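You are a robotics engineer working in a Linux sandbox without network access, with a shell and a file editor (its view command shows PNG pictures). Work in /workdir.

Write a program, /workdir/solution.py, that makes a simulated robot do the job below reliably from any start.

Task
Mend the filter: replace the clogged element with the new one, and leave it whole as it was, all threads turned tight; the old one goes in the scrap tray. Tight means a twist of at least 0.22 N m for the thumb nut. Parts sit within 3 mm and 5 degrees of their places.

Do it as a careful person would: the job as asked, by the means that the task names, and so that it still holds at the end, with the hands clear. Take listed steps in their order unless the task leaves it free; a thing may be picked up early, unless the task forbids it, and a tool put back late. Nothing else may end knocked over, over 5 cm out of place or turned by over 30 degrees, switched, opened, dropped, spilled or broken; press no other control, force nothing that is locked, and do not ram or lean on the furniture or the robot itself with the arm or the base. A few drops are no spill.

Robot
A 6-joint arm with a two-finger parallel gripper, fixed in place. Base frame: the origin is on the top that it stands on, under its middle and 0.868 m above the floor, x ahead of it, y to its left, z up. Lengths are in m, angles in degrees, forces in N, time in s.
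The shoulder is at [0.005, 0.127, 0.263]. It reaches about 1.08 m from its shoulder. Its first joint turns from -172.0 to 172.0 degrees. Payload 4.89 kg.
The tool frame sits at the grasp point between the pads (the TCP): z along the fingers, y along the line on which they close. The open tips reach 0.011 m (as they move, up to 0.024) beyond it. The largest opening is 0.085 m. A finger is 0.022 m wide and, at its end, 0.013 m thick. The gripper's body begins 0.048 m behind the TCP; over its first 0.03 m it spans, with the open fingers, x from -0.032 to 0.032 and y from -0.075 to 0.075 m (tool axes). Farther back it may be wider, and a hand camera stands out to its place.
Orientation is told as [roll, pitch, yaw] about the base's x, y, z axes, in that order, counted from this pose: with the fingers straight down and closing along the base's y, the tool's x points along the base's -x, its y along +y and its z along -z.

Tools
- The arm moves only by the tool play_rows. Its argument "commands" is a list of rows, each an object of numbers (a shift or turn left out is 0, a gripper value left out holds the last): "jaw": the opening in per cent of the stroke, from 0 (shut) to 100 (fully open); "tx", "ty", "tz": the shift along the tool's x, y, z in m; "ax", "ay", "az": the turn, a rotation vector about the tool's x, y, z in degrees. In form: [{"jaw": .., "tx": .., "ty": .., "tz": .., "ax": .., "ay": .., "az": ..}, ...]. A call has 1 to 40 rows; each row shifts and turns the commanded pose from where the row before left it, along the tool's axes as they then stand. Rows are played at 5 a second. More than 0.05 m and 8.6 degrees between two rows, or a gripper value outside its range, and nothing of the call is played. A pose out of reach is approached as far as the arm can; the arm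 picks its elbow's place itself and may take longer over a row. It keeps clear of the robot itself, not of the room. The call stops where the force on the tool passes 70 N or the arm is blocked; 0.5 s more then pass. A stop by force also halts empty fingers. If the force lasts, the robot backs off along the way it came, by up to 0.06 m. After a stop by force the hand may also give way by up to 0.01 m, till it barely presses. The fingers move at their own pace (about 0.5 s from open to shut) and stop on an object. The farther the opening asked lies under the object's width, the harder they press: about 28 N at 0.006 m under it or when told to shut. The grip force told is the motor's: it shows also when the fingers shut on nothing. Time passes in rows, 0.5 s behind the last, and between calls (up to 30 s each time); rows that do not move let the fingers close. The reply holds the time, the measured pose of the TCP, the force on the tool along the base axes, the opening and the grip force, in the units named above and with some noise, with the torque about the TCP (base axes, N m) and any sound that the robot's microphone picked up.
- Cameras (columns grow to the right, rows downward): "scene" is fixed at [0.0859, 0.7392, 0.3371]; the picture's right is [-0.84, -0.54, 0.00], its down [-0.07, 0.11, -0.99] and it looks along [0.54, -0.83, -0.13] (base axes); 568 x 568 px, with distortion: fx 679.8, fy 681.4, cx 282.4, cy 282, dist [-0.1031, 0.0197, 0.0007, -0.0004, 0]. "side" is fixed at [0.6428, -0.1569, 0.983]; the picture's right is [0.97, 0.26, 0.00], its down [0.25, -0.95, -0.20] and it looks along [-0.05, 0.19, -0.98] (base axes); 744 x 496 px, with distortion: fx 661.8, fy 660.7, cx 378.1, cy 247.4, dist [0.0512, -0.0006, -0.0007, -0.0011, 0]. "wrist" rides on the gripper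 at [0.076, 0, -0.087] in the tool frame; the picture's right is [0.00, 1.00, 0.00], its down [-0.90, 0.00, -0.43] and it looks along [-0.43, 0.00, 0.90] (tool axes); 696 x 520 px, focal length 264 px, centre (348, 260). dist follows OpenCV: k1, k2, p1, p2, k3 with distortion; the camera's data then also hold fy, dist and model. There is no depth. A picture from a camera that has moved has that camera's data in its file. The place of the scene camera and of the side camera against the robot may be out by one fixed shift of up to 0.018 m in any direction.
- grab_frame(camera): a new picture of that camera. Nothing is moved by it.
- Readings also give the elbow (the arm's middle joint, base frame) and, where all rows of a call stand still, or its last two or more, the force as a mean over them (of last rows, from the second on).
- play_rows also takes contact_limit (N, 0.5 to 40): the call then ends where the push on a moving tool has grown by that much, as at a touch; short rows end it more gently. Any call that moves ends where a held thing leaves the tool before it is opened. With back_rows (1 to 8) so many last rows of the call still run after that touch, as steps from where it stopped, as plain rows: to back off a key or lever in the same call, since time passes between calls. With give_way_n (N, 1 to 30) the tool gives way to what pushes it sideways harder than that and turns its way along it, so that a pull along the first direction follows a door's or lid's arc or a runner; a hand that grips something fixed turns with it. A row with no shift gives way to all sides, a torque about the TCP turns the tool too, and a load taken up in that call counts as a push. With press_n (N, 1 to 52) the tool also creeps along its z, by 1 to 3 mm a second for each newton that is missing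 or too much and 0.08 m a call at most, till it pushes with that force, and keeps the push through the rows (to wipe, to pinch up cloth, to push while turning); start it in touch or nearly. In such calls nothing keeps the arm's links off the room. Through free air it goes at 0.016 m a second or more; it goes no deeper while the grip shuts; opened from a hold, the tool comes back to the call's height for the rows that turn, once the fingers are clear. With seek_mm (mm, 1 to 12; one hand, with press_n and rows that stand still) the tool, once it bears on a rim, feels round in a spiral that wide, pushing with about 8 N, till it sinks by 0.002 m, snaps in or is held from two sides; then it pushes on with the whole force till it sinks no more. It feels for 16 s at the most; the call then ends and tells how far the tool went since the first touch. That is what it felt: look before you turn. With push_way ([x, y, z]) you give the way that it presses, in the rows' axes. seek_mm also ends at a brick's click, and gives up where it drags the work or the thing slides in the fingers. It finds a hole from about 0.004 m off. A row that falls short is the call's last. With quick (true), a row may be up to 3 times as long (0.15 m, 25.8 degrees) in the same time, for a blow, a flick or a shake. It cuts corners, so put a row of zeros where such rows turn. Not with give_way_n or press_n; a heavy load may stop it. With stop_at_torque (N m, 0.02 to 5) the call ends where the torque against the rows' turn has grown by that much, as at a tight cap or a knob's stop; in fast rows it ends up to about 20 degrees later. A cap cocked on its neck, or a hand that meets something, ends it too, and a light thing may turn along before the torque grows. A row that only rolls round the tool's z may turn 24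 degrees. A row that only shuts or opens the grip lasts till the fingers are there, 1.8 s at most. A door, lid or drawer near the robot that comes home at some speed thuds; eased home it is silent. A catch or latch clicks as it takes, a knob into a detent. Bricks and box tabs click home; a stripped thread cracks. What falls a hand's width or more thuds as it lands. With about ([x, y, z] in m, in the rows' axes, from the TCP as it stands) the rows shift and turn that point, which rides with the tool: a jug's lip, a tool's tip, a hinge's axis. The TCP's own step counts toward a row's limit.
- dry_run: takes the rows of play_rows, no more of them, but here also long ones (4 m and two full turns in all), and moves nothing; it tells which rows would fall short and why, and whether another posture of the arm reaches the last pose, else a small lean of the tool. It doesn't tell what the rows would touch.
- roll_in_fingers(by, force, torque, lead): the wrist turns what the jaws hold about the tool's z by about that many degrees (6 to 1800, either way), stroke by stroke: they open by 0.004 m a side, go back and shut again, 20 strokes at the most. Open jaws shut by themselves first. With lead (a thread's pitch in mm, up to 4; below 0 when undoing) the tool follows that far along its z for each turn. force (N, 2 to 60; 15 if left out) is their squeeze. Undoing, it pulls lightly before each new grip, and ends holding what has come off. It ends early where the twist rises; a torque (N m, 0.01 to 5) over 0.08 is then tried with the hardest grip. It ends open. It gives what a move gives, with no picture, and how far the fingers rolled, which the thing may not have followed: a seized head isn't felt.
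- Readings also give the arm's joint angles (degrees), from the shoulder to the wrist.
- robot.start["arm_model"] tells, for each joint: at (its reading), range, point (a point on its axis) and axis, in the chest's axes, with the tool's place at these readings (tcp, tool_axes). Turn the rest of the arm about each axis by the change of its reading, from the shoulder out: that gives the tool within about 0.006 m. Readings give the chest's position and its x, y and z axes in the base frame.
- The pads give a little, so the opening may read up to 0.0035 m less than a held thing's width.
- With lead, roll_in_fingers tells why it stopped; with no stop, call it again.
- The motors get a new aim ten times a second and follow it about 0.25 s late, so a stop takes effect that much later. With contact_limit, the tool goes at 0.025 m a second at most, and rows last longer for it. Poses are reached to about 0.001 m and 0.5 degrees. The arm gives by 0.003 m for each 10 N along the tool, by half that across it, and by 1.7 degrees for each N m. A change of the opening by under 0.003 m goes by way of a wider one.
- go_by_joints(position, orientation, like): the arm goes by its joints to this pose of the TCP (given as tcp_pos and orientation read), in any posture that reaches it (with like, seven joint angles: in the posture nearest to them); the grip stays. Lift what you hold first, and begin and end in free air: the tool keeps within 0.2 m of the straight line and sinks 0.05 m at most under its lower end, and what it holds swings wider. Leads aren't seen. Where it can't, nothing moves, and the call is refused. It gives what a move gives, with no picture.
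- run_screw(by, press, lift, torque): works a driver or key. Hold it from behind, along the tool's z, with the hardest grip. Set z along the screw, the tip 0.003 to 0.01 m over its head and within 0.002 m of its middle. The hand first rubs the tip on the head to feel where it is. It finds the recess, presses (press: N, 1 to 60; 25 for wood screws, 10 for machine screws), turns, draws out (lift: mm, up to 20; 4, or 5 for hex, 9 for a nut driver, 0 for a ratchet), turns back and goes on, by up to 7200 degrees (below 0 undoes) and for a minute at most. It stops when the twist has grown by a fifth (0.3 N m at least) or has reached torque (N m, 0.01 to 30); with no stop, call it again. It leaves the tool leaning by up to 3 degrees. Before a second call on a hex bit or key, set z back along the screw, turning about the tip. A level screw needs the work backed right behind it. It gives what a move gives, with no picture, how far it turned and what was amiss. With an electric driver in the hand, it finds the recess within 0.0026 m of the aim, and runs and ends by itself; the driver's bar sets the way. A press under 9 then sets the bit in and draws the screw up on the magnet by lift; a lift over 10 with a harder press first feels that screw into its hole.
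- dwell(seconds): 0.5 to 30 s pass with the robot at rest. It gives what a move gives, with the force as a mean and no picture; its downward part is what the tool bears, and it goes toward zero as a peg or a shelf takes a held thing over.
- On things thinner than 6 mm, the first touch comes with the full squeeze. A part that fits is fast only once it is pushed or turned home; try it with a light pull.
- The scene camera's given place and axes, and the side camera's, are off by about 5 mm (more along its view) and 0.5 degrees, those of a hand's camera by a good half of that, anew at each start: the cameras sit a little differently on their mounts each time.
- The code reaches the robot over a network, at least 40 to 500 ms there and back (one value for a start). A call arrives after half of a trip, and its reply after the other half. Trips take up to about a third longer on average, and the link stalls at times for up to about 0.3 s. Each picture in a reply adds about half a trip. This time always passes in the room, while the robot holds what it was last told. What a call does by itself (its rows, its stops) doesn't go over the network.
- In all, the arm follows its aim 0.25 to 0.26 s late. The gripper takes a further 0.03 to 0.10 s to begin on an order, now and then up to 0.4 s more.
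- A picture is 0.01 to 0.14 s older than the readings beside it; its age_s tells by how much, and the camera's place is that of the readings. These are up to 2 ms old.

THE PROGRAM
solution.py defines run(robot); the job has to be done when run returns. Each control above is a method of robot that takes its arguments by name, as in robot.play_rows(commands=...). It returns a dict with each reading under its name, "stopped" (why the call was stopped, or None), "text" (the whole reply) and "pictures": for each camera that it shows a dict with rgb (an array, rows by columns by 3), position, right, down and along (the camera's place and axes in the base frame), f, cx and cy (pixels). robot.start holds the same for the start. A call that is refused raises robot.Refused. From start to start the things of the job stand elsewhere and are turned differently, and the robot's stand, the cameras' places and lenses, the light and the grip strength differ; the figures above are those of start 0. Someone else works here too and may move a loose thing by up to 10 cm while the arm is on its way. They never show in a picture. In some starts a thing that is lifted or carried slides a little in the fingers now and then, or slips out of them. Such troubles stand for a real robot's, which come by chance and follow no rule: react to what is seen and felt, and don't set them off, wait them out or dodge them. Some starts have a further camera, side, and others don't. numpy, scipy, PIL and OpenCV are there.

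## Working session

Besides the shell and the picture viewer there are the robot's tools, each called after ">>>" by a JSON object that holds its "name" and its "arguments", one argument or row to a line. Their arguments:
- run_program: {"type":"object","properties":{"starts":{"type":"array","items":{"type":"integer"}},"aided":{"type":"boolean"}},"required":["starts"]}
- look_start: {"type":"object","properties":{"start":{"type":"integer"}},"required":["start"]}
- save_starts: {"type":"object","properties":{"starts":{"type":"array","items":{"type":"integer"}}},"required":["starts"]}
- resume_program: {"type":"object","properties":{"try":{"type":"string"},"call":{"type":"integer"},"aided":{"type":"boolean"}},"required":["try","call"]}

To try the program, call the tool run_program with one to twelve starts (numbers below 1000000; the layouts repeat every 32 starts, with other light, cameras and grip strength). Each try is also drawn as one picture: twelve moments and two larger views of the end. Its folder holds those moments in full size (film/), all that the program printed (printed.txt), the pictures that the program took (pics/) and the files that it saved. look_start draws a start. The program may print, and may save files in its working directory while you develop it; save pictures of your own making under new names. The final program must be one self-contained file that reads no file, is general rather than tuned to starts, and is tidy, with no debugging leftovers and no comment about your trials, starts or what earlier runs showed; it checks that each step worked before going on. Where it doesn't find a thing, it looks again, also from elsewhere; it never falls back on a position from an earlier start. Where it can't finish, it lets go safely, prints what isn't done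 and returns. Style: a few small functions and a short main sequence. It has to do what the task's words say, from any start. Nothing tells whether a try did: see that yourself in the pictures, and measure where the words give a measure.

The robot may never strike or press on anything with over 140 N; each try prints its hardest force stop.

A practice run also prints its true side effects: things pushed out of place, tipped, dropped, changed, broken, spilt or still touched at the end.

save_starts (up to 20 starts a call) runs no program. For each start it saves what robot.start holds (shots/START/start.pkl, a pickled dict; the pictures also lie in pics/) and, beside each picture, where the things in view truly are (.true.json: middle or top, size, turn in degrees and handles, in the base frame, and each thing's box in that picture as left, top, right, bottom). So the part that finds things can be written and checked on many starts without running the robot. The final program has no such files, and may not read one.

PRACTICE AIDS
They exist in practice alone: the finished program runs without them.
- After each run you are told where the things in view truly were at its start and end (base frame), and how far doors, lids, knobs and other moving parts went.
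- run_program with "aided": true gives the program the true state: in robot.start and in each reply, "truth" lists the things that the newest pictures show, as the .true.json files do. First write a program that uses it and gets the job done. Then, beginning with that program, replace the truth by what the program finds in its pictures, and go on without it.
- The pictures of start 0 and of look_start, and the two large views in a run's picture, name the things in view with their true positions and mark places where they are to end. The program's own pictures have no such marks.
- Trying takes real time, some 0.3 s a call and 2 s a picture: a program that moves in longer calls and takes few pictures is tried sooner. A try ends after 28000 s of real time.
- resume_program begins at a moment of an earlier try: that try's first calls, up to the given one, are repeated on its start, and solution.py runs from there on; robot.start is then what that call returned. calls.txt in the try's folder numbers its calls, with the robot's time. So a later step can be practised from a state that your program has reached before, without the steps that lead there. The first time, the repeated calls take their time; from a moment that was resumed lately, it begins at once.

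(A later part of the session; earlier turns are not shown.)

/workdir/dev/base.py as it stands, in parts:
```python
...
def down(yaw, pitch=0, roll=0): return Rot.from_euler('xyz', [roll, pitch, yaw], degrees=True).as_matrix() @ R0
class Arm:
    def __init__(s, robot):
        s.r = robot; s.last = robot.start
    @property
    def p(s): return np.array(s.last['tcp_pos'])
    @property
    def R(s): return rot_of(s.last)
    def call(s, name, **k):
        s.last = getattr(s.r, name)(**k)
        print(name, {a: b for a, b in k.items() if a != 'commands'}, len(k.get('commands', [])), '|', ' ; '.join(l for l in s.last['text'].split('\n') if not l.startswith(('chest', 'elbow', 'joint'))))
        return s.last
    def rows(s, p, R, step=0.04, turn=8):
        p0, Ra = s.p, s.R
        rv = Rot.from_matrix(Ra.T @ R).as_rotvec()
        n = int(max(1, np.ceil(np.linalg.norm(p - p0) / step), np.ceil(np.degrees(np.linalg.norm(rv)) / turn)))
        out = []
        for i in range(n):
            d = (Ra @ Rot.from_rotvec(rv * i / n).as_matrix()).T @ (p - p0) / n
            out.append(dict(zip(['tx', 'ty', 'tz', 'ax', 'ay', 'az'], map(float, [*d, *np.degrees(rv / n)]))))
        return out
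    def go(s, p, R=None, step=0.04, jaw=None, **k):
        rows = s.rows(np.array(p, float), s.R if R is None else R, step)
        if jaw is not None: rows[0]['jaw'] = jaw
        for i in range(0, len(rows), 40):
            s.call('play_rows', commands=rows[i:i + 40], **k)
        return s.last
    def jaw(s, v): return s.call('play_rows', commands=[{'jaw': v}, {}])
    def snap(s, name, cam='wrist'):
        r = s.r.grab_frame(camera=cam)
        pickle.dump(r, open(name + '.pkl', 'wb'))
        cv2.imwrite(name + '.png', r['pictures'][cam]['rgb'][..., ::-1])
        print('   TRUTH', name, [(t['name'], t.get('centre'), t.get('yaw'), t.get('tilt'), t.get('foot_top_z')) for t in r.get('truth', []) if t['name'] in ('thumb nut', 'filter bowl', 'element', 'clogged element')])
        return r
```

View /workdir/pics/m.png

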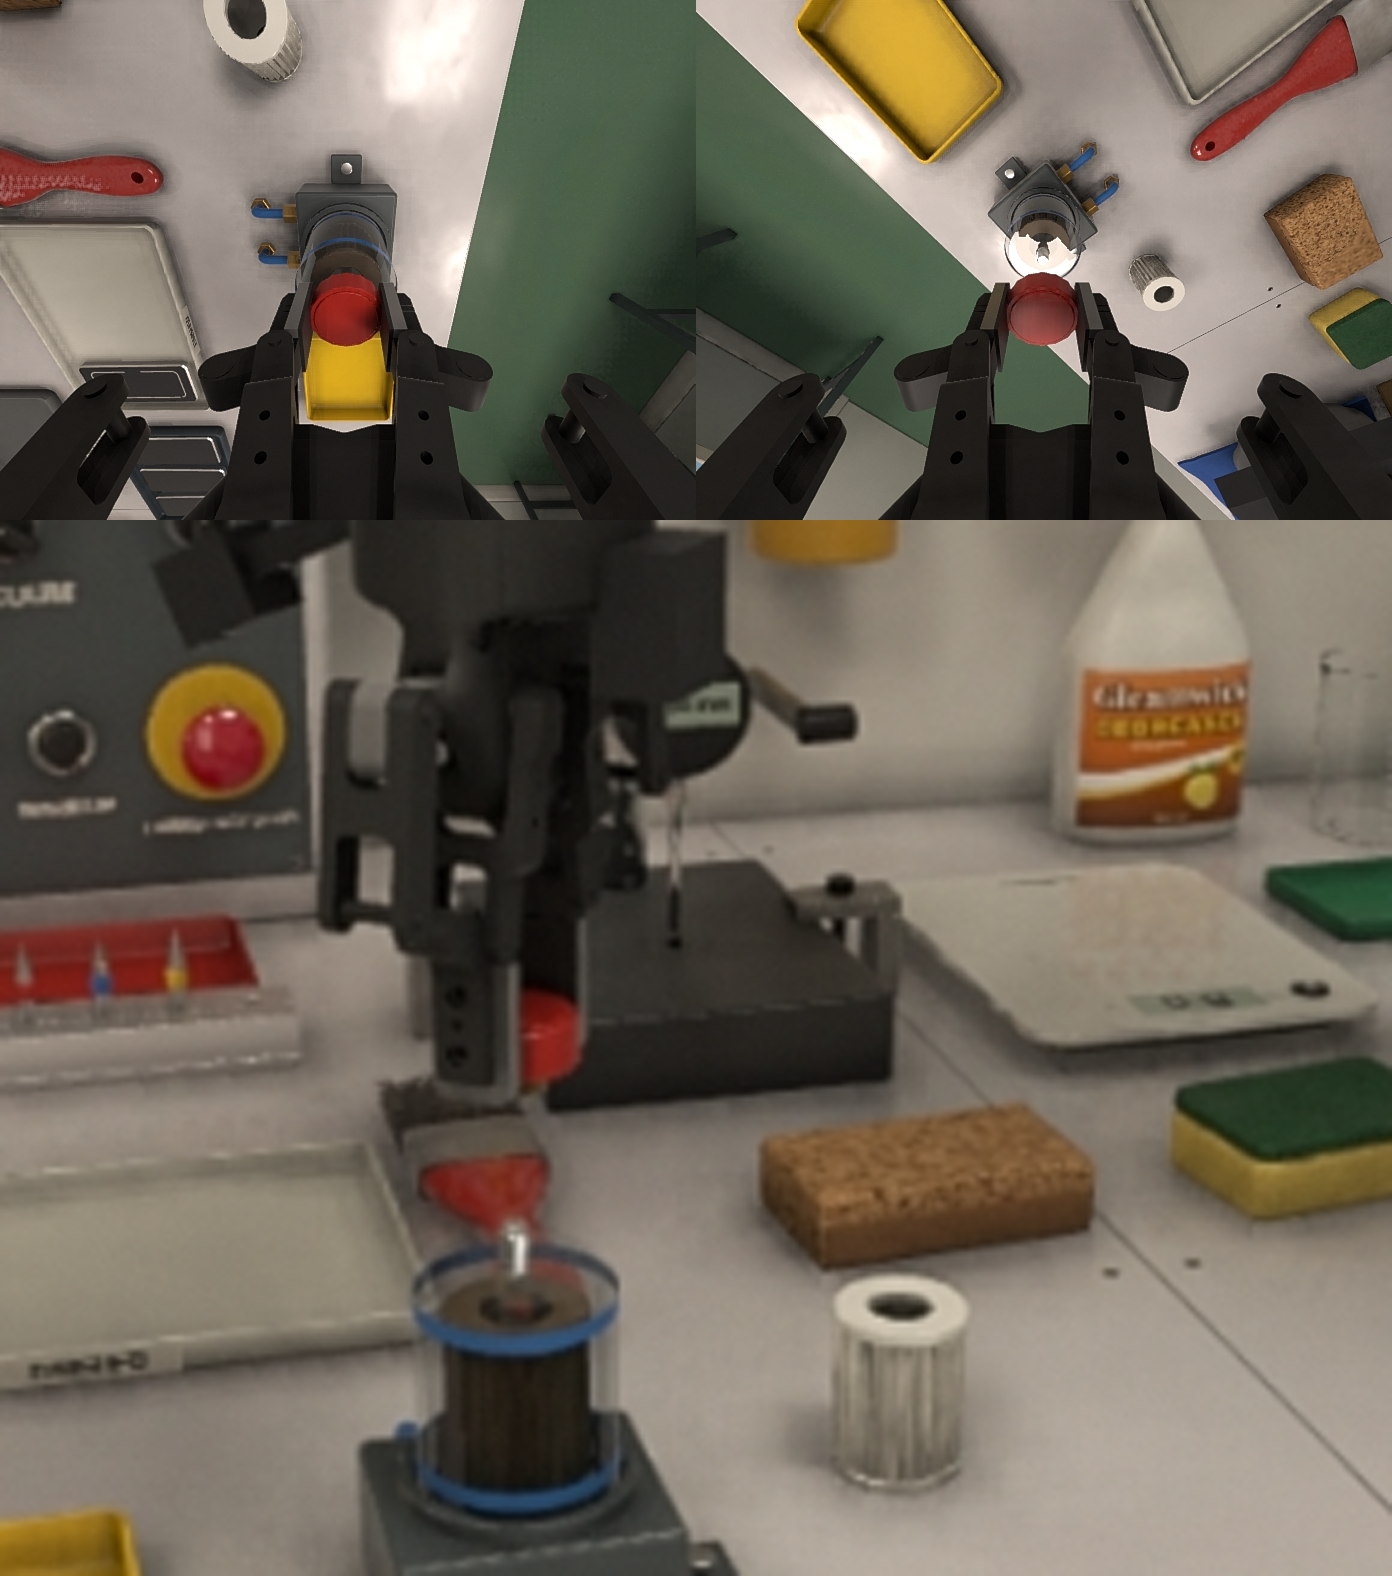

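```bash
cd /workdir; cat > dev/p3.py <<'E'
def run(robot):
    a = Arm(robot)
    print(robot.start.keys())
    a.call('dwell', seconds=0.5)
    c = np.array([0.6, 0.085, 0])
    a.go(c + [0, 0, 0.20], down(0))
    for i in range(4): a.call('play_rows', commands=[{}])
    for i in range(4): a.call('play_rows', commands=[{'tx': 0.0003}])
    for i in range(4): a.call('play_rows', commands=[{'tx': 0.002}])
    for i in range(4): a.call('play_rows', commands=[{'tz': 0.01 * (-1) ** i}])
    for i in range(4): a.call('play_rows', commands=[{'tz': 0.01 * (-1) ** i}, {}, {}])
    n = np.array([0.52, -0.03, 0])
    a.go(n + [0, 0, 0.20], down(0))
    a.go(n + [0, 0, 0.04], down(0))
    a.go(n + [0, 0, 0.02], down(0), step=0.002, contact_limit=3)
    a.snap('n0')
    a.jaw(60)
    a.snap('n1')
    a.go(n + [0, 0, 0.1], down(0))
    a.snap('n2'); a.snap('n2s', 'scene')
    a.go(n + [0, 0, 0.2], down(0), jaw=100)
    a.go(c + [0, 0, 0.2], down(0))
    a.snap('b0')
    a.go(c + [0, 0, 0.10], down(0), step=0.02)
    a.snap('b1')
    a.jaw(0)
    a.snap('b2')
    a.go(a.p + [0, 0, 0.1], step=0.01)
    a.snap('b3'); a.snap('b3s', 'scene')
    n = np.array([0.68, -0.02, 0])
    a.go(n + [0, 0, 0.20], down(0))
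    a.go(n + [0, 0, 0.07], down(0))
    a.go(n + [0, 0, 0.05], down(0), step=0.002, contact_limit=3)
    a.jaw(100)
    a.go(n + [0, 0, 0.12], down(0))
    a.snap('b4')
    a.go(n + [0, 0, 0.20], down(0))
    a.snap('b5')
    a.go(c + [0, 0, 0.20], down(0))
    a.snap('e0')
    a.go(c + [0, 0, 0.095], down(0), step=0.02)
    a.snap('e1')
    a.jaw(0)
    a.snap('e2')
    a.go(a.p + [0, 0, 0.1], step=0.01)
    a.snap('e3'); a.snap('e3s', 'scene')
    n = np.array([0.77, 0.09, 0])
    a.go(n + [0, 0, 0.20], down(0))
    a.go(n + [0, 0, 0.07], down(0))
    a.go(n + [0, 0, 0.05], down(0), step=0.002, contact_limit=3)
    a.jaw(70)
    a.go(n + [0, 0, 0.20], down(0), jaw=70)
    a.go(c + [0, 0, 0.16], down(0), jaw=100)
    a.snap('f0'); a.snap('f0s', 'scene')
    a.go(c + [-0.05, 0, 0.15], down(0, -25))
    a.snap('f1')
    a.go(c + [0.05, 0, 0.15], down(0, 0))
    a.snap('f2')
E
cat dev/base.py dev/p3.py > solution.py
```

```text
(no output)
```

>>> {"name": "resume_program", "arguments": {
  "try": "runs/005_start25",
  "call": 14,
  "aided": true
}}

```text
start 25: the program ran to its end; ended at 271 s after 70 calls; force stops 0; side effects: none; picture: runs/006_start25/film.png
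truly, at the start (base frame, m): element middle [0.471, 0.035, 0.027], turned 149.0 degrees; filter bowl middle [0.6, 0.085, 0.073], turned -180.0 degrees; thumb nut middle [0.6, 0.085, 0.116], turned -180.0 degrees; clogged element middle [0.6, 0.085, 0.067], turned -180.0 degrees; scrap tray top [0.77, 0.09, 0.004], turned -180.0 degrees; gauge lift lever middle [0.392, -0.321, 0.148], turned to -0.0 degrees (shut 0.0, open 50.0); gauge plunger middle [0.44, -0.34, 0.069], slid to -0.0 (shut 0.0, open 0.026); emergency stop middle [0.617, -0.501, 0.1], slid to 0.0 (shut 0.0, open 0.008); engraving bit middle [0.654, -0.36, 0.032], turned -180.0 degrees; engraving bit middle [0.686, -0.36, 0.032], turned -180.0 degrees; chip brush middle [0.555, -0.175, 0.008], turned -90.0 degrees; bit block middle [0.67, -0.36, 0.012], turned -180.0 degrees; engraving bit middle [0.718, -0.36, 0.032], turned -180.0 degrees; sanding block middle [0.4, -0.13, 0.015], turned -176.0 degrees; reject tray middle [0.695, -0.445, 0.01], turned -180.0 degrees; outfeed tray middle [0.71, -0.15, 0.007], turned 180.0 degrees
truly, at the end (base frame, m): element middle [0.471, 0.035, 0.027], turned 149.0 degrees; filter bowl middle [0.678, -0.021, 0.033], turned -180.0 degrees; thumb nut middle [0.52, -0.031, 0.011], turned 179.0 degrees; clogged element middle [0.77, 0.09, 0.031], turned -180.0 degrees; scrap tray top [0.77, 0.09, 0.004], turned 180.0 degrees; scrap tray middle [0.77, 0.09, 0.011], turned 180.0 degrees; outfeed tray middle [0.71, -0.15, 0.007], turned 180.0 degrees; engraved plate middle [0.785, -0.15, 0.008], turned -179.0 degrees; chip brush middle [0.555, -0.175, 0.008], turned -90.0 degrees; top tool cabinet drawer middle [0.615, 0.059, -0.169], slid to 0.0 (shut 0.0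, open 0.375); sanding block middle [0.4, -0.13, 0.015], turned -176.0 degrees; black plate middle [0.916, -0.15, 0.008], turned -179.0 degrees; second tool cabinet drawer middle [0.615, 0.059, -0.268], slid to 0.0 (shut 0.0, open 0.375); black plate middle [0.99, -0.15, 0.008], turned 178.0 degrees; infeed tray middle [0.99, -0.15, 0.007], turned -180.0 degrees
truly, parts that move: gauge lift lever turns from 0 (shut) to 50 (open) degrees: -0 at the start, -0 to -0 on the way, -0 at the end; gauge plunger slides from 0 (shut) to 26 (open) mm: -0 at the start, -0 to -0 on the way, -0 at the end; emergency stop slides from 0 (shut) to 8 (open) mm: 0 at the start, 0 to 0 on the way, 0 at the end; top tool cabinet drawer slides from 0 (shut) to 375 (open) mm: 0 at the start, 0 to 0 on the way, 0 at the end; second tool cabinet drawer slides from 0 (shut) to 375 (open) mm: 0 at the start, 0 to 0 on the way, 0 at the end
finger_gap: 0.0396 ; grip_force: 35.5
play_rows {'contact_limit': 3} 10 | time: 262.4 ; tcp_pos: [0.7716, 0.0907, 0.0597] ; orientation: [0.0, 0.0, 0.1] ; force: [-0.1, 0.4, -0.5] ; ft_torque: [0.02, -0.02, 0.0] ; finger_gap: 0.0396 ; grip_force: 35.7 ; stopped in row 7: the force on the tool changed by as much as was asked; the commanded pose now lies on the row's line, as far along as the tool got
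play_rows {} 2 | time: 263.6 ; tcp_pos: [0.7716, 0.0908, 0.0597] ; orientation: [0.0, 0.0, 0.1] ; force: [0.4, 0.4, 0.4] ; mean force: [0.13, -0.16, -0.12] ; ft_torque: [0.01, -0.02, 0.01] ; finger_gap: 0.0597 ; grip_force: 0.1
play_rows {} 4 | time: 265.1 ; tcp_pos: [0.7677, 0.0891, 0.2022] ; orientation: [0.0, -0.3, -0.4] ; force: [0.5, 0.2, -0.4] ; ft_torque: [0.03, 0.06, 0.02] ; finger_gap: 0.0597 ; grip_force: 0.0
play_rows {} 5 | time: 266.7 ; tcp_pos: [0.5994, 0.0859, 0.1586] ; orientation: [-0.2, 0.0, 0.1] ; force: [-0.3, 0.8, -0.3] ; ft_torque: [-0.02, -0.02, -0.01] ; finger_gap: 0.0851 ; grip_force: 0.0
   TRUTH f0 [('element', [0.471, 0.035, 0.027], 149.0, 0, [0.0, 0.054]), ('filter bowl', [0.678, -0.021, 0.033], -180.0, 0, [0.0, 0.066]), ('thumb nut', [0.52, -0.031, 0.011], 179.0, 0, [0.0, 0.021]), ('clogged element', [0.77, 0.09, 0.031], -180.0, 0, [0.004, 0.058])]
   TRUTH f0s [('element', [0.471, 0.035, 0.027], 149.0, 0, [0.0, 0.054]), ('filter bowl', [0.678, -0.021, 0.033], -180.0, 0, [0.0, 0.066]), ('thumb nut', [0.52, -0.031, 0.011], 179.0, 0, [0.0, 0.021]), ('clogged element', [0.77, 0.09, 0.031], -180.0, 0, [0.004, 0.058])]
play_rows {} 4 | time: 268.7 ; tcp_pos: [0.5524, 0.0851, 0.1505] ; orientation: [0.2, -24.7, 0.1] ; force: [-0.1, 1.1, -0.4] ; ft_torque: [0.01, -0.02, -0.02] ; finger_gap: 0.0851 ; grip_force: 0.0
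   TRUTH f1 [('element', [0.471, 0.035, 0.027], 149.0, 0, [0.0, 0.054]), ('filter bowl', [0.678, -0.021, 0.033], -180.0, 0, [0.0, 0.066]), ('thumb nut', [0.52, -0.031, 0.011], 179.0, 0, [0.0, 0.021]), ('clogged element', [0.77, 0.09, 0.031], -180.0, 0, [0.004, 0.058])]
play_rows {} 4 | time: 270.4 ; tcp_pos: [0.6493, 0.0843, 0.1499] ; orientation: [-0.3, 0.1, -0.4] ; force: [0.4, 0.2, 0.1] ; ft_torque: [-0.01, -0.03, -0.02] ; finger_gap: 0.0851 ; grip_force: 0.0
   TRUTH f2 [('element', [0.471, 0.035, 0.027], 149.0, 0, [0.0, 0.054]), ('filter bowl', [0.678, -0.021, 0.033], -180.0, 0, [0.0, 0.066]), ('thumb nut', [0.52, -0.031, 0.011], 179.0, 0, [0.0, 0.021]), ('clogged element', [0.77, 0.09, 0.031], -180.0, 0, [0.004, 0.058])]
```

```bash
cd /workdir/runs/006_start25; grep -v '^dict' printed.txt | grep -v TRUTH | sed 's/orientation/o/; s/finger_gap/gap/; s/ft_torque.*; gap/gap/; s/play_rows//' | cut -c1-190 | head -52; python3 - <<'E'
import cv2, numpy as np
def cr(n):
    im=cv2.imread(f'{n}.png')[100:420,188:508].copy(); im=cv2.resize(im,(480,480),interpolation=cv2.INTER_CUBIC); cv2.putText(im,n,(5,25),0,0.8,(0,255,255),2); return im
N=['n0','n2','b0','b1','b2','b3','b4','b5','e0','e1','e2','e3']
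cv2.imwrite('/workdir/pics/m.png',np.vstack([np.hstack([cr(n) for n in N[i:i+4]]) for i in (0,4,8)]))
s=cv2.imread('f0s.png')
cv2.imwrite('/workdir/pics/m2.png',np.vstack([np.hstack([cr(n) for n in ('f0','f1','f2')]),cv2.resize(s[290:470,100:388],(1440,900),interpolation=cv2.INTER_CUBIC)]))
E
```

```text
dwell {'seconds': 0.5} 0 | time: 196.7 ; tcp_pos: [0.6, 0.0837, 0.1869] ; o: [-0.2, 0.0, 150.7] ; force: [-0.6, -1.0, -1.3] ; mean force: [-0.41, -0.15, -0.2] ; gap: 0.0331 ; grip_force: 35.
 {} 19 | time: 201.2 ; tcp_pos: [0.601, 0.0877, 0.1982] ; o: [0.2, 0.0, 0.1] ; force: [0.7, 0.0, -0.4] ; gap: 0.0331 ; grip_force: 35.5
 {} 1 | time: 202.0 ; tcp_pos: [0.6009, 0.0877, 0.1981] ; o: [0.2, 0.0, 0.2] ; force: [-0.5, 0.7, -0.2] ; mean force: [-0.01, -0.02, -0.35] ; gap: 0.0331 ; grip_force: 35.1
 {} 1 | time: 202.9 ; tcp_pos: [0.6009, 0.0877, 0.1981] ; o: [0.2, 0.0, 0.2] ; force: [0.3, 0.2, 0.3] ; mean force: [-0.14, 0.55, -0.24] ; gap: 0.0331 ; grip_force: 35.8
 {} 1 | time: 203.7 ; tcp_pos: [0.601, 0.0877, 0.1981] ; o: [0.2, 0.0, 0.2] ; force: [0.0, -0.7, -0.6] ; mean force: [0.2, -0.03, -0.6] ; gap: 0.0331 ; grip_force: 35.7
 {} 1 | time: 204.6 ; tcp_pos: [0.601, 0.0877, 0.1981] ; o: [0.2, 0.0, 0.2] ; force: [-0.4, 0.3, -0.3] ; mean force: [0.04, 0.14, -0.36] ; gap: 0.0331 ; grip_force: 35.6
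 {} 1 | time: 205.4 ; tcp_pos: [0.601, 0.0877, 0.1981] ; o: [0.2, 0.0, 0.2] ; force: [0.2, 0.3, -0.1] ; gap: 0.0331 ; grip_force: 35.1
 {} 1 | time: 206.3 ; tcp_pos: [0.6009, 0.0877, 0.1981] ; o: [0.2, 0.0, 0.2] ; force: [0.0, -0.8, 0.1] ; gap: 0.0331 ; grip_force: 35.0
 {} 1 | time: 207.1 ; tcp_pos: [0.6004, 0.0851, 0.1994] ; o: [0.2, -0.1, 0.2] ; force: [-0.1, 0.5, -1.3] ; gap: 0.0331 ; grip_force: 35.4
 {} 1 | time: 208.0 ; tcp_pos: [0.6005, 0.0851, 0.1994] ; o: [0.2, 0.0, 0.2] ; force: [0.1, -0.6, -0.3] ; gap: 0.0331 ; grip_force: 35.4
 {} 1 | time: 208.8 ; tcp_pos: [0.5965, 0.088, 0.1998] ; o: [0.2, -0.1, 0.2] ; force: [-0.6, 0.2, -0.7] ; gap: 0.0331 ; grip_force: 36.3
 {} 1 | time: 209.7 ; tcp_pos: [0.5945, 0.0855, 0.1995] ; o: [0.2, 0.0, 0.2] ; force: [0.1, 0.5, -0.4] ; gap: 0.0331 ; grip_force: 35.0
 {} 1 | time: 210.5 ; tcp_pos: [0.5929, 0.0863, 0.1999] ; o: [0.2, -0.1, 0.2] ; force: [-0.1, -1.0, -0.4] ; gap: 0.0331 ; grip_force: 35.2
 {} 1 | time: 211.4 ; tcp_pos: [0.5905, 0.0859, 0.2003] ; o: [0.2, 0.0, 0.2] ; force: [-1.5, -0.4, -0.5] ; gap: 0.0331 ; grip_force: 35.3
 {} 1 | time: 212.2 ; tcp_pos: [0.59, 0.0867, 0.1902] ; o: [0.2, 0.0, 0.2] ; force: [1.0, 0.2, 0.0] ; gap: 0.0331 ; grip_force: 35.2
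 {} 1 | time: 213.1 ; tcp_pos: [0.5908, 0.0875, 0.1992] ; o: [0.2, 0.0, 0.2] ; force: [-0.2, 0.5, 0.6] ; gap: 0.0331 ; grip_force: 35.5
 {} 1 | time: 213.9 ; tcp_pos: [0.5903, 0.0868, 0.1905] ; o: [0.2, 0.0, 0.2] ; force: [-0.5, 0.6, -0.5] ; gap: 0.0331 ; grip_force: 35.5
 {} 1 | time: 214.8 ; tcp_pos: [0.5905, 0.0866, 0.1993] ; o: [0.2, 0.0, 0.2] ; force: [0.5, 0.3, -0.4] ; gap: 0.0331 ; grip_force: 35.5
 {} 3 | time: 216.1 ; tcp_pos: [0.5913, 0.0878, 0.1896] ; o: [0.2, 0.0, 0.2] ; force: [-0.2, 0.0, -0.3] ; mean force: [0.0, -0.03, -0.19] ; gap: 0.0331 ; grip_force: 35.2
 {} 3 | time: 217.3 ; tcp_pos: [0.5911, 0.0867, 0.1993] ; o: [0.2, 0.0, 0.2] ; force: [-0.5, 0.3, 0.3] ; mean force: [-0.16, -0.06, 0.08] ; gap: 0.0331 ; grip_force: 35.3
 {} 3 | time: 218.6 ; tcp_pos: [0.5906, 0.086, 0.1894] ; o: [0.2, 0.0, 0.2] ; force: [0.0, 0.2, 0.3] ; mean force: [-0.03, -0.37, -0.67] ; gap: 0.0331 ; grip_force: 35.4
 {} 3 | time: 219.9 ; tcp_pos: [0.5911, 0.0864, 0.2001] ; o: [0.2, 0.0, 0.2] ; force: [-0.1, 0.2, -0.5] ; mean force: [-0.23, 0.09, 0.28] ; gap: 0.0331 ; grip_force: 35.0
 {} 4 | time: 221.5 ; tcp_pos: [0.5194, -0.0296, 0.2009] ; o: [-0.2, -0.1, 0.1] ; force: [0.3, -0.5, -0.2] ; gap: 0.0331 ; grip_force: 35.2
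 {} 5 | time: 223.2 ; tcp_pos: [0.52, -0.0279, 0.0386] ; o: [-0.3, -0.1, 0.1] ; force: [-0.1, -0.2, -0.2] ; gap: 0.0331 ; grip_force: 35.4
 {'contact_limit': 3} 10 | time: 225.4 ; tcp_pos: [0.5189, -0.0315, 0.0274] ; o: [0.3, -0.2, -0.4] ; force: [0.1, 0.7, 0.1] ; gap: 0.0331 ; grip_force: 35.7 ; stopped in row 8: the force on 
 {} 2 | time: 226.9 ; tcp_pos: [0.519, -0.0315, 0.0274] ; o: [0.4, 0.5, -0.4] ; force: [-0.3, 1.0, -0.1] ; mean force: [0.01, -0.05, -0.06] ; gap: 0.0512 ; grip_force: 0.0
 {} 2 | time: 228.3 ; tcp_pos: [0.5204, -0.0295, 0.1005] ; o: [-0.4, -0.4, 0.1] ; force: [-0.9, -0.1, 0.8] ; gap: 0.0512 ; grip_force: 0.1
 {} 3 | time: 230.1 ; tcp_pos: [0.519, -0.0305, 0.2] ; o: [0.1, -0.1, 0.2] ; force: [0.3, -0.5, -0.2] ; gap: 0.0852 ; grip_force: 0.0
 {} 4 | time: 231.8 ; tcp_pos: [0.6008, 0.0853, 0.1991] ; o: [-0.1, 0.3, 0.2] ; force: [1.1, -0.4, 0.0] ; gap: 0.0852 ; grip_force: 0.0
 {} 5 | time: 233.7 ; tcp_pos: [0.6007, 0.0851, 0.1005] ; o: [-0.2, 0.0, -0.4] ; force: [-0.1, -0.1, 0.4] ; gap: 0.0852 ; grip_force: 0.2
 {} 2 | time: 235.2 ; tcp_pos: [0.6009, 0.0851, 0.101] ; o: [0.5, -0.2, -0.4] ; force: [-1.6, -0.9, 2.3] ; mean force: [-0.58, -0.22, 2.01] ; gap: 0.0538 ; grip_force: 35.9
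 {} 10 | time: 238.1 ; tcp_pos: [0.6012, 0.0861, 0.2012] ; o: [0.2, -0.2, -0.4] ; force: [0.2, 0.1, -0.8] ; gap: 0.0538 ; grip_force: 35.5
 {} 4 | time: 240.1 ; tcp_pos: [0.6809, -0.0196, 0.1989] ; o: [0.0, 0.0, 0.1] ; force: [0.1, -0.4, -1.0] ; gap: 0.0538 ; grip_force: 35.8
 {} 4 | time: 241.6 ; tcp_pos: [0.6784, -0.0198, 0.071] ; o: [0.0, -0.1, 0.1] ; force: [-0.2, 0.3, -0.8] ; gap: 0.0538 ; grip_force: 36.1
 {'contact_limit': 3} 11 | time: 243.7 ; tcp_pos: [0.6794, -0.0212, 0.0628] ; o: [0.0, 0.0, 0.1] ; force: [-0.9, -0.1, 0.5] ; gap: 0.0538 ; grip_force: 35.3 ; stopped in row 7: the force on 
 {} 2 | time: 245.0 ; tcp_pos: [0.6794, -0.0212, 0.0627] ; o: [0.0, 0.0, 0.1] ; force: [0.3, 0.0, -0.3] ; mean force: [0.08, 0.0, 0.11] ; gap: 0.0854 ; grip_force: 0.1
 {} 2 | time: 246.0 ; tcp_pos: [0.6805, -0.0189, 0.1191] ; o: [0.0, 0.2, -0.4] ; force: [-0.2, -1.1, -0.1] ; gap: 0.0854 ; grip_force: 0.2
 {} 3 | time: 247.5 ; tcp_pos: [0.6801, -0.0199, 0.1984] ; o: [-0.1, 0.0, 0.0] ; force: [-0.1, -1.0, -0.5] ; gap: 0.0854 ; grip_force: 0.0
 {} 4 | time: 249.3 ; tcp_pos: [0.5987, 0.0844, 0.2009] ; o: [-0.2, -0.1, 0.0] ; force: [0.3, -0.3, 0.1] ; gap: 0.0854 ; grip_force: 0.1
 {} 6 | time: 251.4 ; tcp_pos: [0.6014, 0.0844, 0.0958] ; o: [-0.1, 0.1, 0.0] ; force: [0.6, 0.1, -0.6] ; gap: 0.0854 ; grip_force: 0.1
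 {} 2 | time: 253.5 ; tcp_pos: [0.6016, 0.0847, 0.0959] ; o: [0.3, -0.1, 0.2] ; force: [0.0, -0.1, -0.1] ; mean force: [-0.04, -0.1, -0.14] ; gap: 0.0396 ; grip_force: 36.1
 {} 11 | time: 256.6 ; tcp_pos: [0.599, 0.0855, 0.1938] ; o: [0.3, 0.0, 0.2] ; force: [0.4, -0.8, 0.0] ; gap: 0.0396 ; grip_force: 36.3
 {} 5 | time: 258.8 ; tcp_pos: [0.771, 0.0886, 0.2008] ; o: [0.0, 0.2, 0.1] ; force: [0.1, -0.1, -0.6] ; gap: 0.0396 ; grip_force: 35.8
 {} 4 | time: 260.3 ; tcp_pos: [0.7711, 0.0909, 0.0688] ; o: [0.0, 0.0, 0.1] ; force: [-0.1, 0.3, 0.5] ; gap: 0.0396 ; grip_force: 35.5
 {'contact_limit': 3} 10 | time: 262.4 ; tcp_pos: [0.7716, 0.0907, 0.0597] ; o: [0.0, 0.0, 0.1] ; force: [-0.1, 0.4, -0.5] ; gap: 0.0396 ; grip_force: 35.7 ; stopped in row 7: the force on t
 {} 2 | time: 263.6 ; tcp_pos: [0.7716, 0.0908, 0.0597] ; o: [0.0, 0.0, 0.1] ; force: [0.4, 0.4, 0.4] ; mean force: [0.13, -0.16, -0.12] ; gap: 0.0597 ; grip_force: 0.1
 {} 4 | time: 265.1 ; tcp_pos: [0.7677, 0.0891, 0.2022] ; o: [0.0, -0.3, -0.4] ; force: [0.5, 0.2, -0.4] ; gap: 0.0597 ; grip_force: 0.0
 {} 5 | time: 266.7 ; tcp_pos: [0.5994, 0.0859, 0.1586] ; o: [-0.2, 0.0, 0.1] ; force: [-0.3, 0.8, -0.3] ; gap: 0.0851 ; grip_force: 0.0
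 {} 4 | time: 268.7 ; tcp_pos: [0.5524, 0.0851, 0.1505] ; o: [0.2, -24.7, 0.1] ; force: [-0.1, 1.1, -0.4] ; gap: 0.0851 ; grip_force: 0.0
 {} 4 | time: 270.4 ; tcp_pos: [0.6493, 0.0843, 0.1499] ; o: [-0.3, 0.1, -0.4] ; force: [0.4, 0.2, 0.1] ; gap: 0.0851 ; grip_force: 0.0
```

View /workdir/pics/m.png

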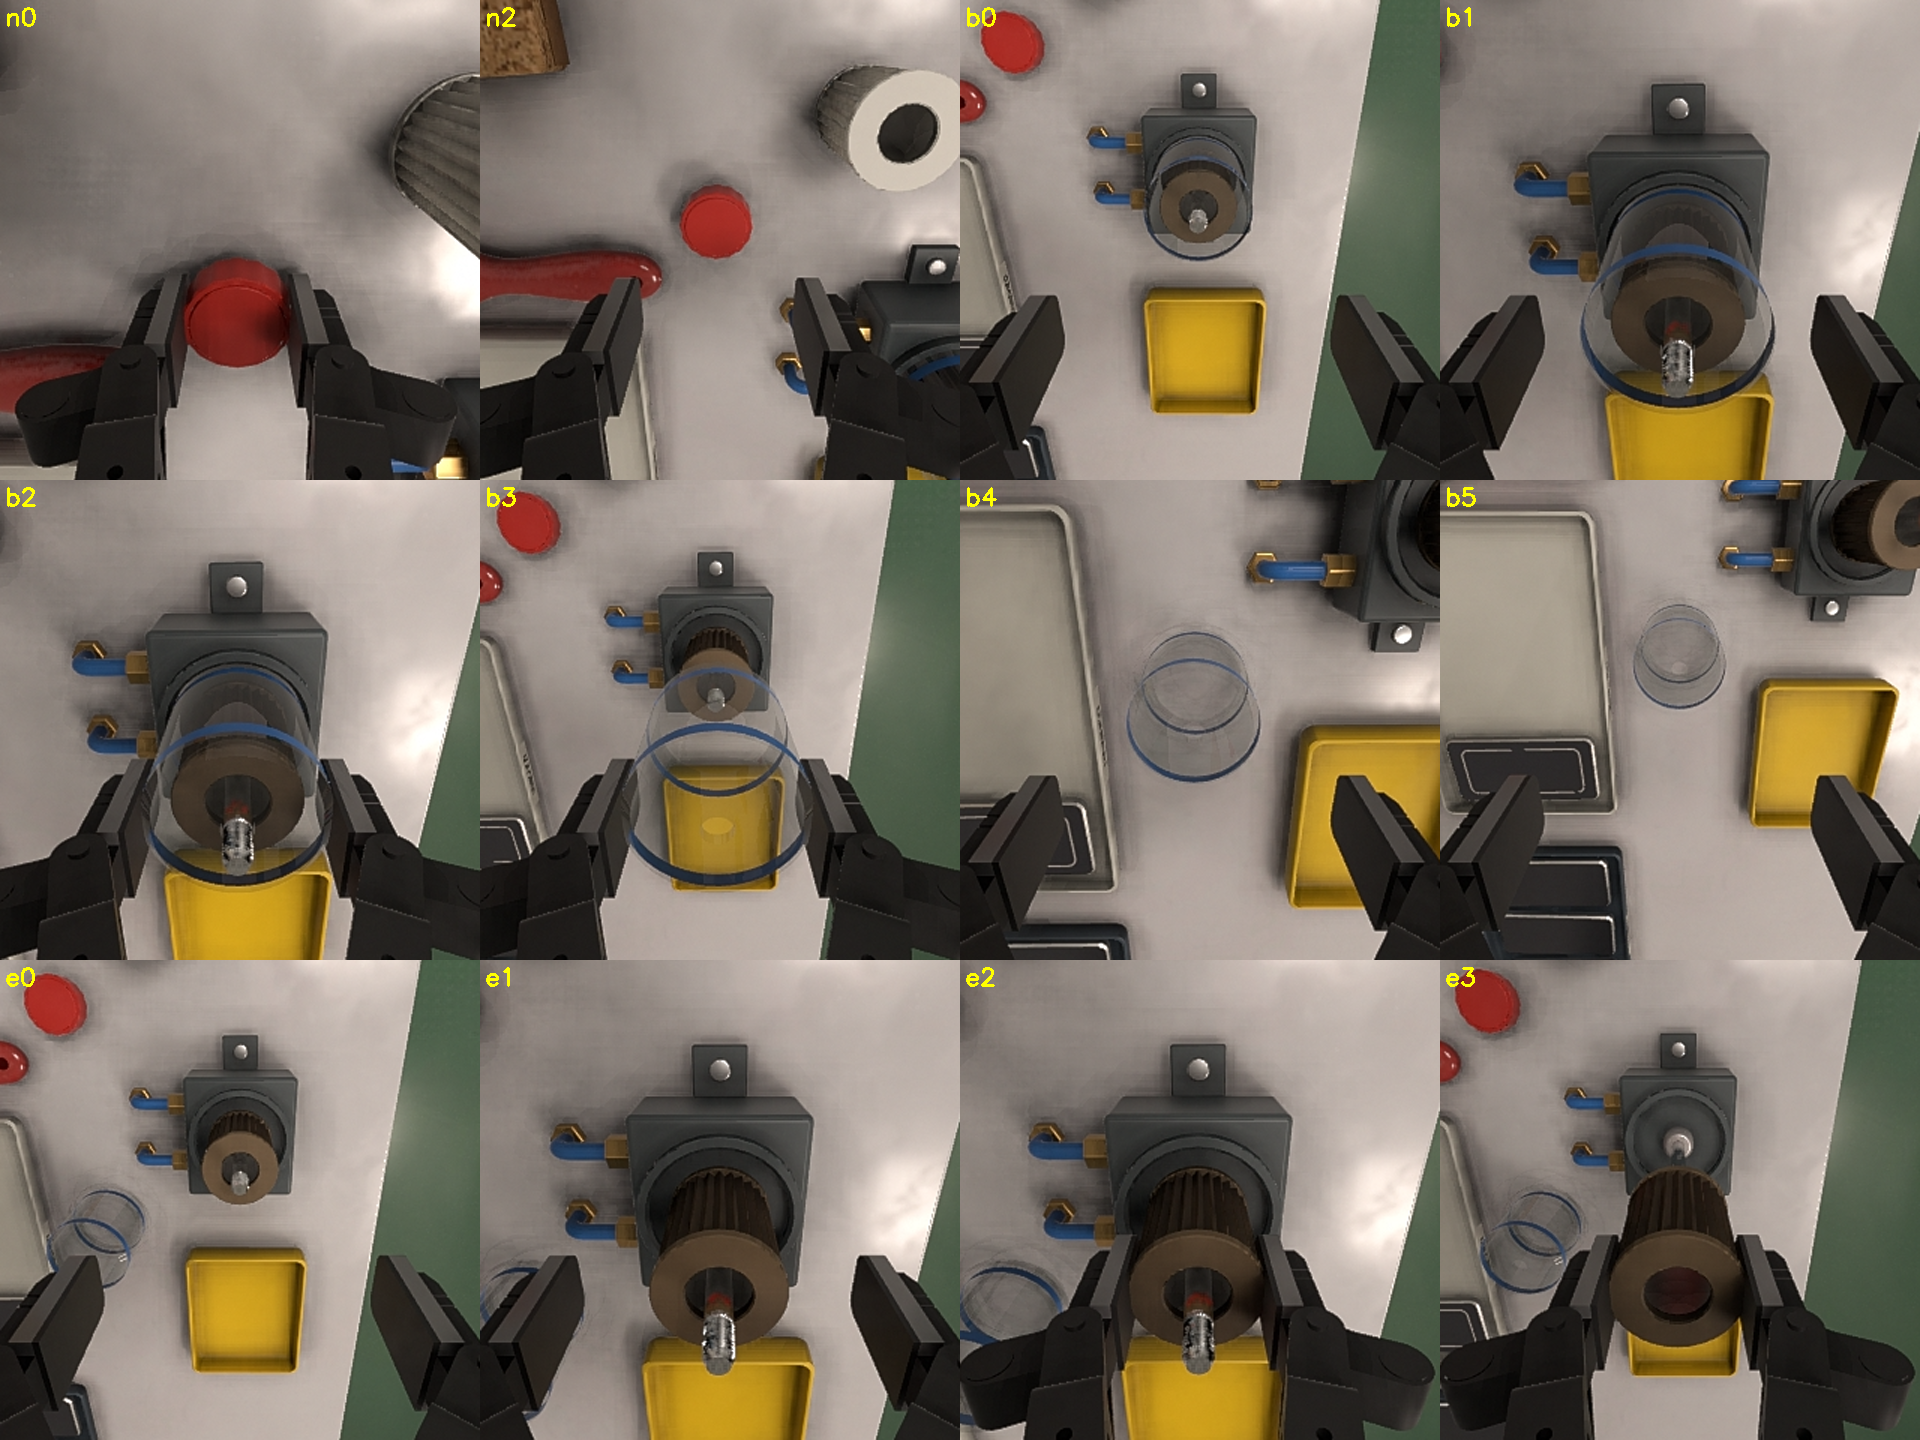

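View /workdir/pics/m2.png

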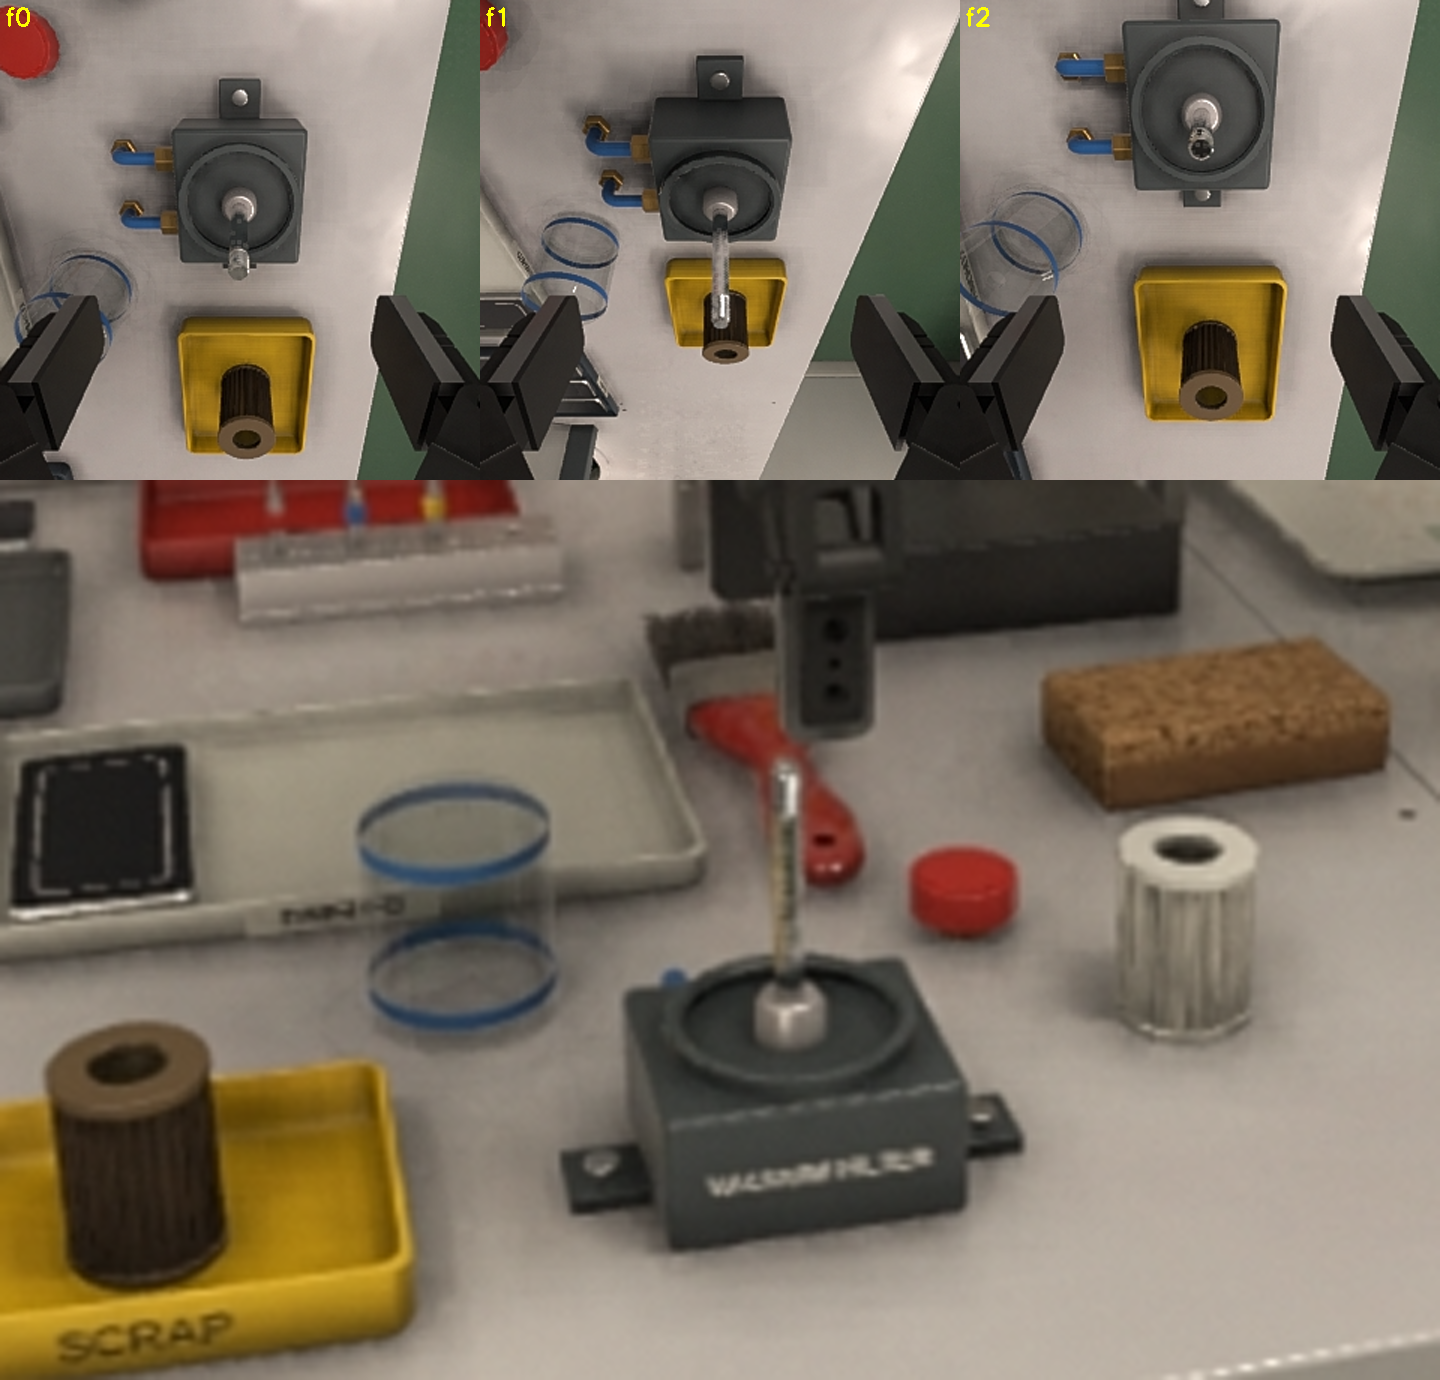

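```bash
cd /workdir; python3 - <<'E'
s=open('dev/base.py').read()
s=s.replace("""        s.r = robot; s.last = robot.start
""","""        s.r = robot; s.last = robot.start
        if 'tcp_pos' not in s.last: s.last = robot.dwell(seconds=0.5)
        s.cp, s.cR = s.p, s.R
""")
s=s.replace("p0, Ra = s.p, s.R","p0, Ra = s.cp, s.cR")
s=s.replace("s.R if R is None else R, step)","s.cR if R is None else R, step)")
s=s.replace("""            s.call('play_rows', commands=rows[i:i + 40], **k)
""","""            s.call('play_rows', commands=rows[i:i + 40], **k)
        s.cR = s.cR if R is None else R
        s.cp = np.array(p, float)
        if s.last['stopped']:
            u = (s.cp - p0) / np.linalg.norm(s.cp - p0); s.cp = p0 + u * (u @ (s.p - p0))
""").replace("        rows = s.rows(","        p0 = s.cp\n        rows = s.rows(")
s=s.replace("    def jaw(","    def sync(s): s.cp, s.cR = s.p, s.R\n    def jaw(")
open('dev/base.py','w').write(s)
E
cat > dev/p4.py <<'E'
def run(robot):
    a = Arm(robot)
    c = np.array([0.6, 0.085, 0])
    n = np.array([0.471, 0.035, 0])
    a.go(n + [0, 0, 0.16], down(0), jaw=80)
    a.snap('g0')
    a.go(n + [0, 0, 0.05], down(0), step=0.02)
    a.snap('g1')
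    a.jaw(0)
    a.go(n + [0, 0, 0.18], down(0), step=0.02)
    a.go(c + [0, 0, 0.18], down(0), step=0.02)
    a.snap('g2')
    a.go(c + [0, 0, 0.08], step=0.005, contact_limit=5)
    a.snap('g3')
    a.jaw(80)
    a.go(c + [0, 0, 0.2], step=0.02, jaw=80)
    a.snap('g4')
    n = np.array([0.678, -0.021, 0])
    a.go(n + [0, 0, 0.2], jaw=100)
    a.go(n + [0, 0, 0.062], step=0.02)
    a.jaw(0)
    a.go(n + [0, 0, 0.19], step=0.02)
    a.go(c + [0, 0, 0.19], step=0.02)
    a.snap('h2')
    a.go(c + [0, 0, 0.09], step=0.005, contact_limit=5)
    a.snap('h3')
    a.jaw(100)
    a.go(c + [0, 0, 0.2], step=0.02)
    a.snap('h4')
    n = np.array([0.52, -0.031, 0])
    a.go(n + [0, 0, 0.2], jaw=65)
    a.go(n + [0, 0, 0.028], step=0.02)
    a.jaw(0)
    a.go(n + [0, 0, 0.16], step=0.02)
    a.go(c + [0, 0, 0.16], step=0.02)
    a.snap('i2')
    a.go(c + [0, 0, 0.13], step=0.002, contact_limit=4)
    a.snap('i3')
    for i in range(6):
        r = a.call('roll_in_fingers', by=1800, lead=1.25, force=20, torque=0.33)
        a.snap(f'j{i}')
        if r['stopped']: break
    a.sync()
    a.go(c + [0, 0, 0.2], step=0.02)
    a.snap('k')
E
cat dev/base.py dev/p4.py > solution.py
```

```text
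(no output)
```

>>> {"name": "resume_program", "arguments": {
  "try": "runs/006_start25",
  "call": 70,
  "aided": true
}}

```text
start 25: the program ran to its end; ended at 460 s after 40 calls; force stops 0; side effects: filter bowl on the floor; filter old was dropped, not set down; picture: runs/007_start25/film.png
truly, at the start (base frame, m): element middle [0.471, 0.035, 0.027], turned 149.0 degrees; filter bowl middle [0.6, 0.085, 0.073], turned -180.0 degrees; thumb nut middle [0.6, 0.085, 0.116], turned -180.0 degrees; clogged element middle [0.6, 0.085, 0.067], turned -180.0 degrees; scrap tray top [0.77, 0.09, 0.004], turned -180.0 degrees; gauge lift lever middle [0.392, -0.321, 0.148], turned to -0.0 degrees (shut 0.0, open 50.0); gauge plunger middle [0.44, -0.34, 0.069], slid to -0.0 (shut 0.0, open 0.026); emergency stop middle [0.617, -0.501, 0.1], slid to 0.0 (shut 0.0, open 0.008); engraving bit middle [0.654, -0.36, 0.032], turned -180.0 degrees; engraving bit middle [0.686, -0.36, 0.032], turned -180.0 degrees; chip brush middle [0.555, -0.175, 0.008], turned -90.0 degrees; bit block middle [0.67, -0.36, 0.012], turned -180.0 degrees; engraving bit middle [0.718, -0.36, 0.032], turned -180.0 degrees; sanding block middle [0.4, -0.13, 0.015], turned -176.0 degrees; reject tray middle [0.695, -0.445, 0.01], turned -180.0 degrees; outfeed tray middle [0.71, -0.15, 0.007], turned 180.0 degrees
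truly, at the end (base frame, m): element middle [0.5, 0.074, 0.02], turned -100.0 degrees; thumb nut middle [0.6, 0.085, 0.116], turned 179.0 degrees; clogged element middle [0.6, 0.084, 0.067], turned -173.0 degrees; scrap tray top [0.774, 0.09, 0.004], turned 179.0 degrees; scrap tray middle [0.774, 0.09, 0.011], turned 179.0 degrees; outfeed tray middle [0.71, -0.15, 0.007], turned 180.0 degrees; chip brush middle [0.555, -0.175, 0.008], turned -90.0 degrees; sanding block middle [0.4, -0.13, 0.015], turned -176.0 degrees; engraved plate middle [0.785, -0.15, 0.008], turned -179.0 degrees; top tool cabinet drawer middle [0.615, 0.059, -0.169], slid to -0.0 (shut 0.0, open 0.375); black plate middle [0.916, -0.15, 0.008], turned -179.0 degrees
truly, parts that move: gauge lift lever turns from 0 (shut) to 50 (open) degrees: -0 at the start, -0 to -0 on the way, -0 at the end; gauge plunger slides from 0 (shut) to 26 (open) mm: -0 at the start, -0 to -0 on the way, -0 at the end; emergency stop slides from 0 (shut) to 8 (open) mm: 0 at the start, 0 to 0 on the way, 0 at the end; top tool cabinet drawer slides from 0 (shut) to 375 (open) mm: 0 at the start, 0 to 0 on the way, -0 at the end; second tool cabinet drawer slides from 0 (shut) to 375 (open) mm: 0 at the start, 0 to 0 on the way, 0 at the end; bench scale tare button slides from 0 (shut) to 2 (open) mm: -0 at the start, -0 to -0 on the way, -0 at the end
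, 0.356, -0.84], 63.0, 90, [-0.877, -0.803]), ('thumb nut', [0.6, 0.085, 0.124], 180.0, 0, [0.113, 0.135]), ('clogged element', [0.6, 0.084, 0.067], -173.0, 0, [0.04, 0.094])]
roll_in_fingers {'by': 1800, 'lead': 1.25, 'force': 20, 'torque': 0.33} 0 | time: 359.6 ; tcp_pos: [0.6007, 0.0844, 0.137] ; orientation: [0.3, 0.6, -159.6] ; force: [1.0, 0.9, -0.4] ; mean force: [0.05, -0.07, -0.19] ; ft_torque: [-0.01, 0.0, -0.01] ; finger_gap: 0.0493 ; grip_force: 0.0 ; fingers rolled: 1060.0 ; strokes: 7
   TRUTH j0 [('element', [0.5, 0.074, 0.02], -100.0, 90, [-0.006, 0.046]), ('filter bowl', [0.55, 0.356, -0.84], 63.0, 90, [-0.877, -0.803]), ('thumb nut', [0.6, 0.085, 0.12], -159.0, 0, [0.11, 0.131]), ('clogged element', [0.6, 0.084, 0.067], -173.0, 0, [0.04, 0.094])]
roll_in_fingers {'by': 1800, 'lead': 1.25, 'force': 20, 'torque': 0.33} 0 | time: 418.5 ; tcp_pos: [0.6012, 0.085, 0.1371] ; orientation: [0.1, 0.1, -159.7] ; force: [0.2, 0.0, 0.7] ; mean force: [-0.07, -0.14, -0.4] ; ft_torque: [-0.04, 0.02, 0.01] ; finger_gap: 0.0493 ; grip_force: 0.0 ; fingers rolled: 900.0 ; strokes: 6
   TRUTH j1 [('element', [0.5, 0.074, 0.02], -100.0, 90, [-0.006, 0.046]), ('filter bowl', [0.55, 0.356, -0.84], 63.0, 90, [-0.877, -0.803]), ('thumb nut', [0.6, 0.085, 0.117], 20.0, 0, [0.107, 0.128]), ('clogged element', [0.6, 0.084, 0.067], -173.0, 0, [0.04, 0.094])]
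roll_in_fingers {'by': 1800, 'lead': 1.25, 'force': 20, 'torque': 0.33} 0 | time: 458.4 ; tcp_pos: [0.6008, 0.0845, 0.1371] ; orientation: [0.6, -0.5, -5.3] ; force: [-0.2, -0.7, -0.1] ; mean force: [-0.16, 0.15, 0.18] ; ft_torque: [-0.01, 0.01, -0.03] ; finger_gap: 0.0494 ; grip_force: 0.1 ; fingers rolled: 184.0 ; strokes: 5 ; stopped: the twist at the wrist rose to the torque asked for
   TRUTH j2 [('element', [0.5, 0.074, 0.02], -100.0, 90, [-0.006, 0.046]), ('filter bowl', [0.55, 0.356, -0.84], 63.0, 90, [-0.877, -0.803]), ('thumb nut', [0.6, 0.085, 0.116], 179.0, 0, [0.106, 0.127]), ('clogged element', [0.6, 0.084, 0.067], -173.0, 0, [0.04, 0.094])]
play_rows {} 4 | time: 460.1 ; tcp_pos: [0.5997, 0.0855, 0.1991] ; orientation: [0.6, -0.5, -5.3] ; force: [0.0, 0.7, 0.2] ; ft_torque: [-0.01, 0.0, 0.0] ; finger_gap: 0.0494 ; grip_force: 0.1
   TRUTH k [('element', [0.5, 0.074, 0.02], -100.0, 90, [-0.006, 0.046]), ('filter bowl', [0.55, 0.356, -0.84], 63.0, 90, [-0.877, -0.803]), ('thumb nut', [0.6, 0.085, 0.116], 179.0, 0, [0.106, 0.127]), ('clogged element', [0.6, 0.084, 0.067], -173.0, 0, [0.04, 0.094])]
```

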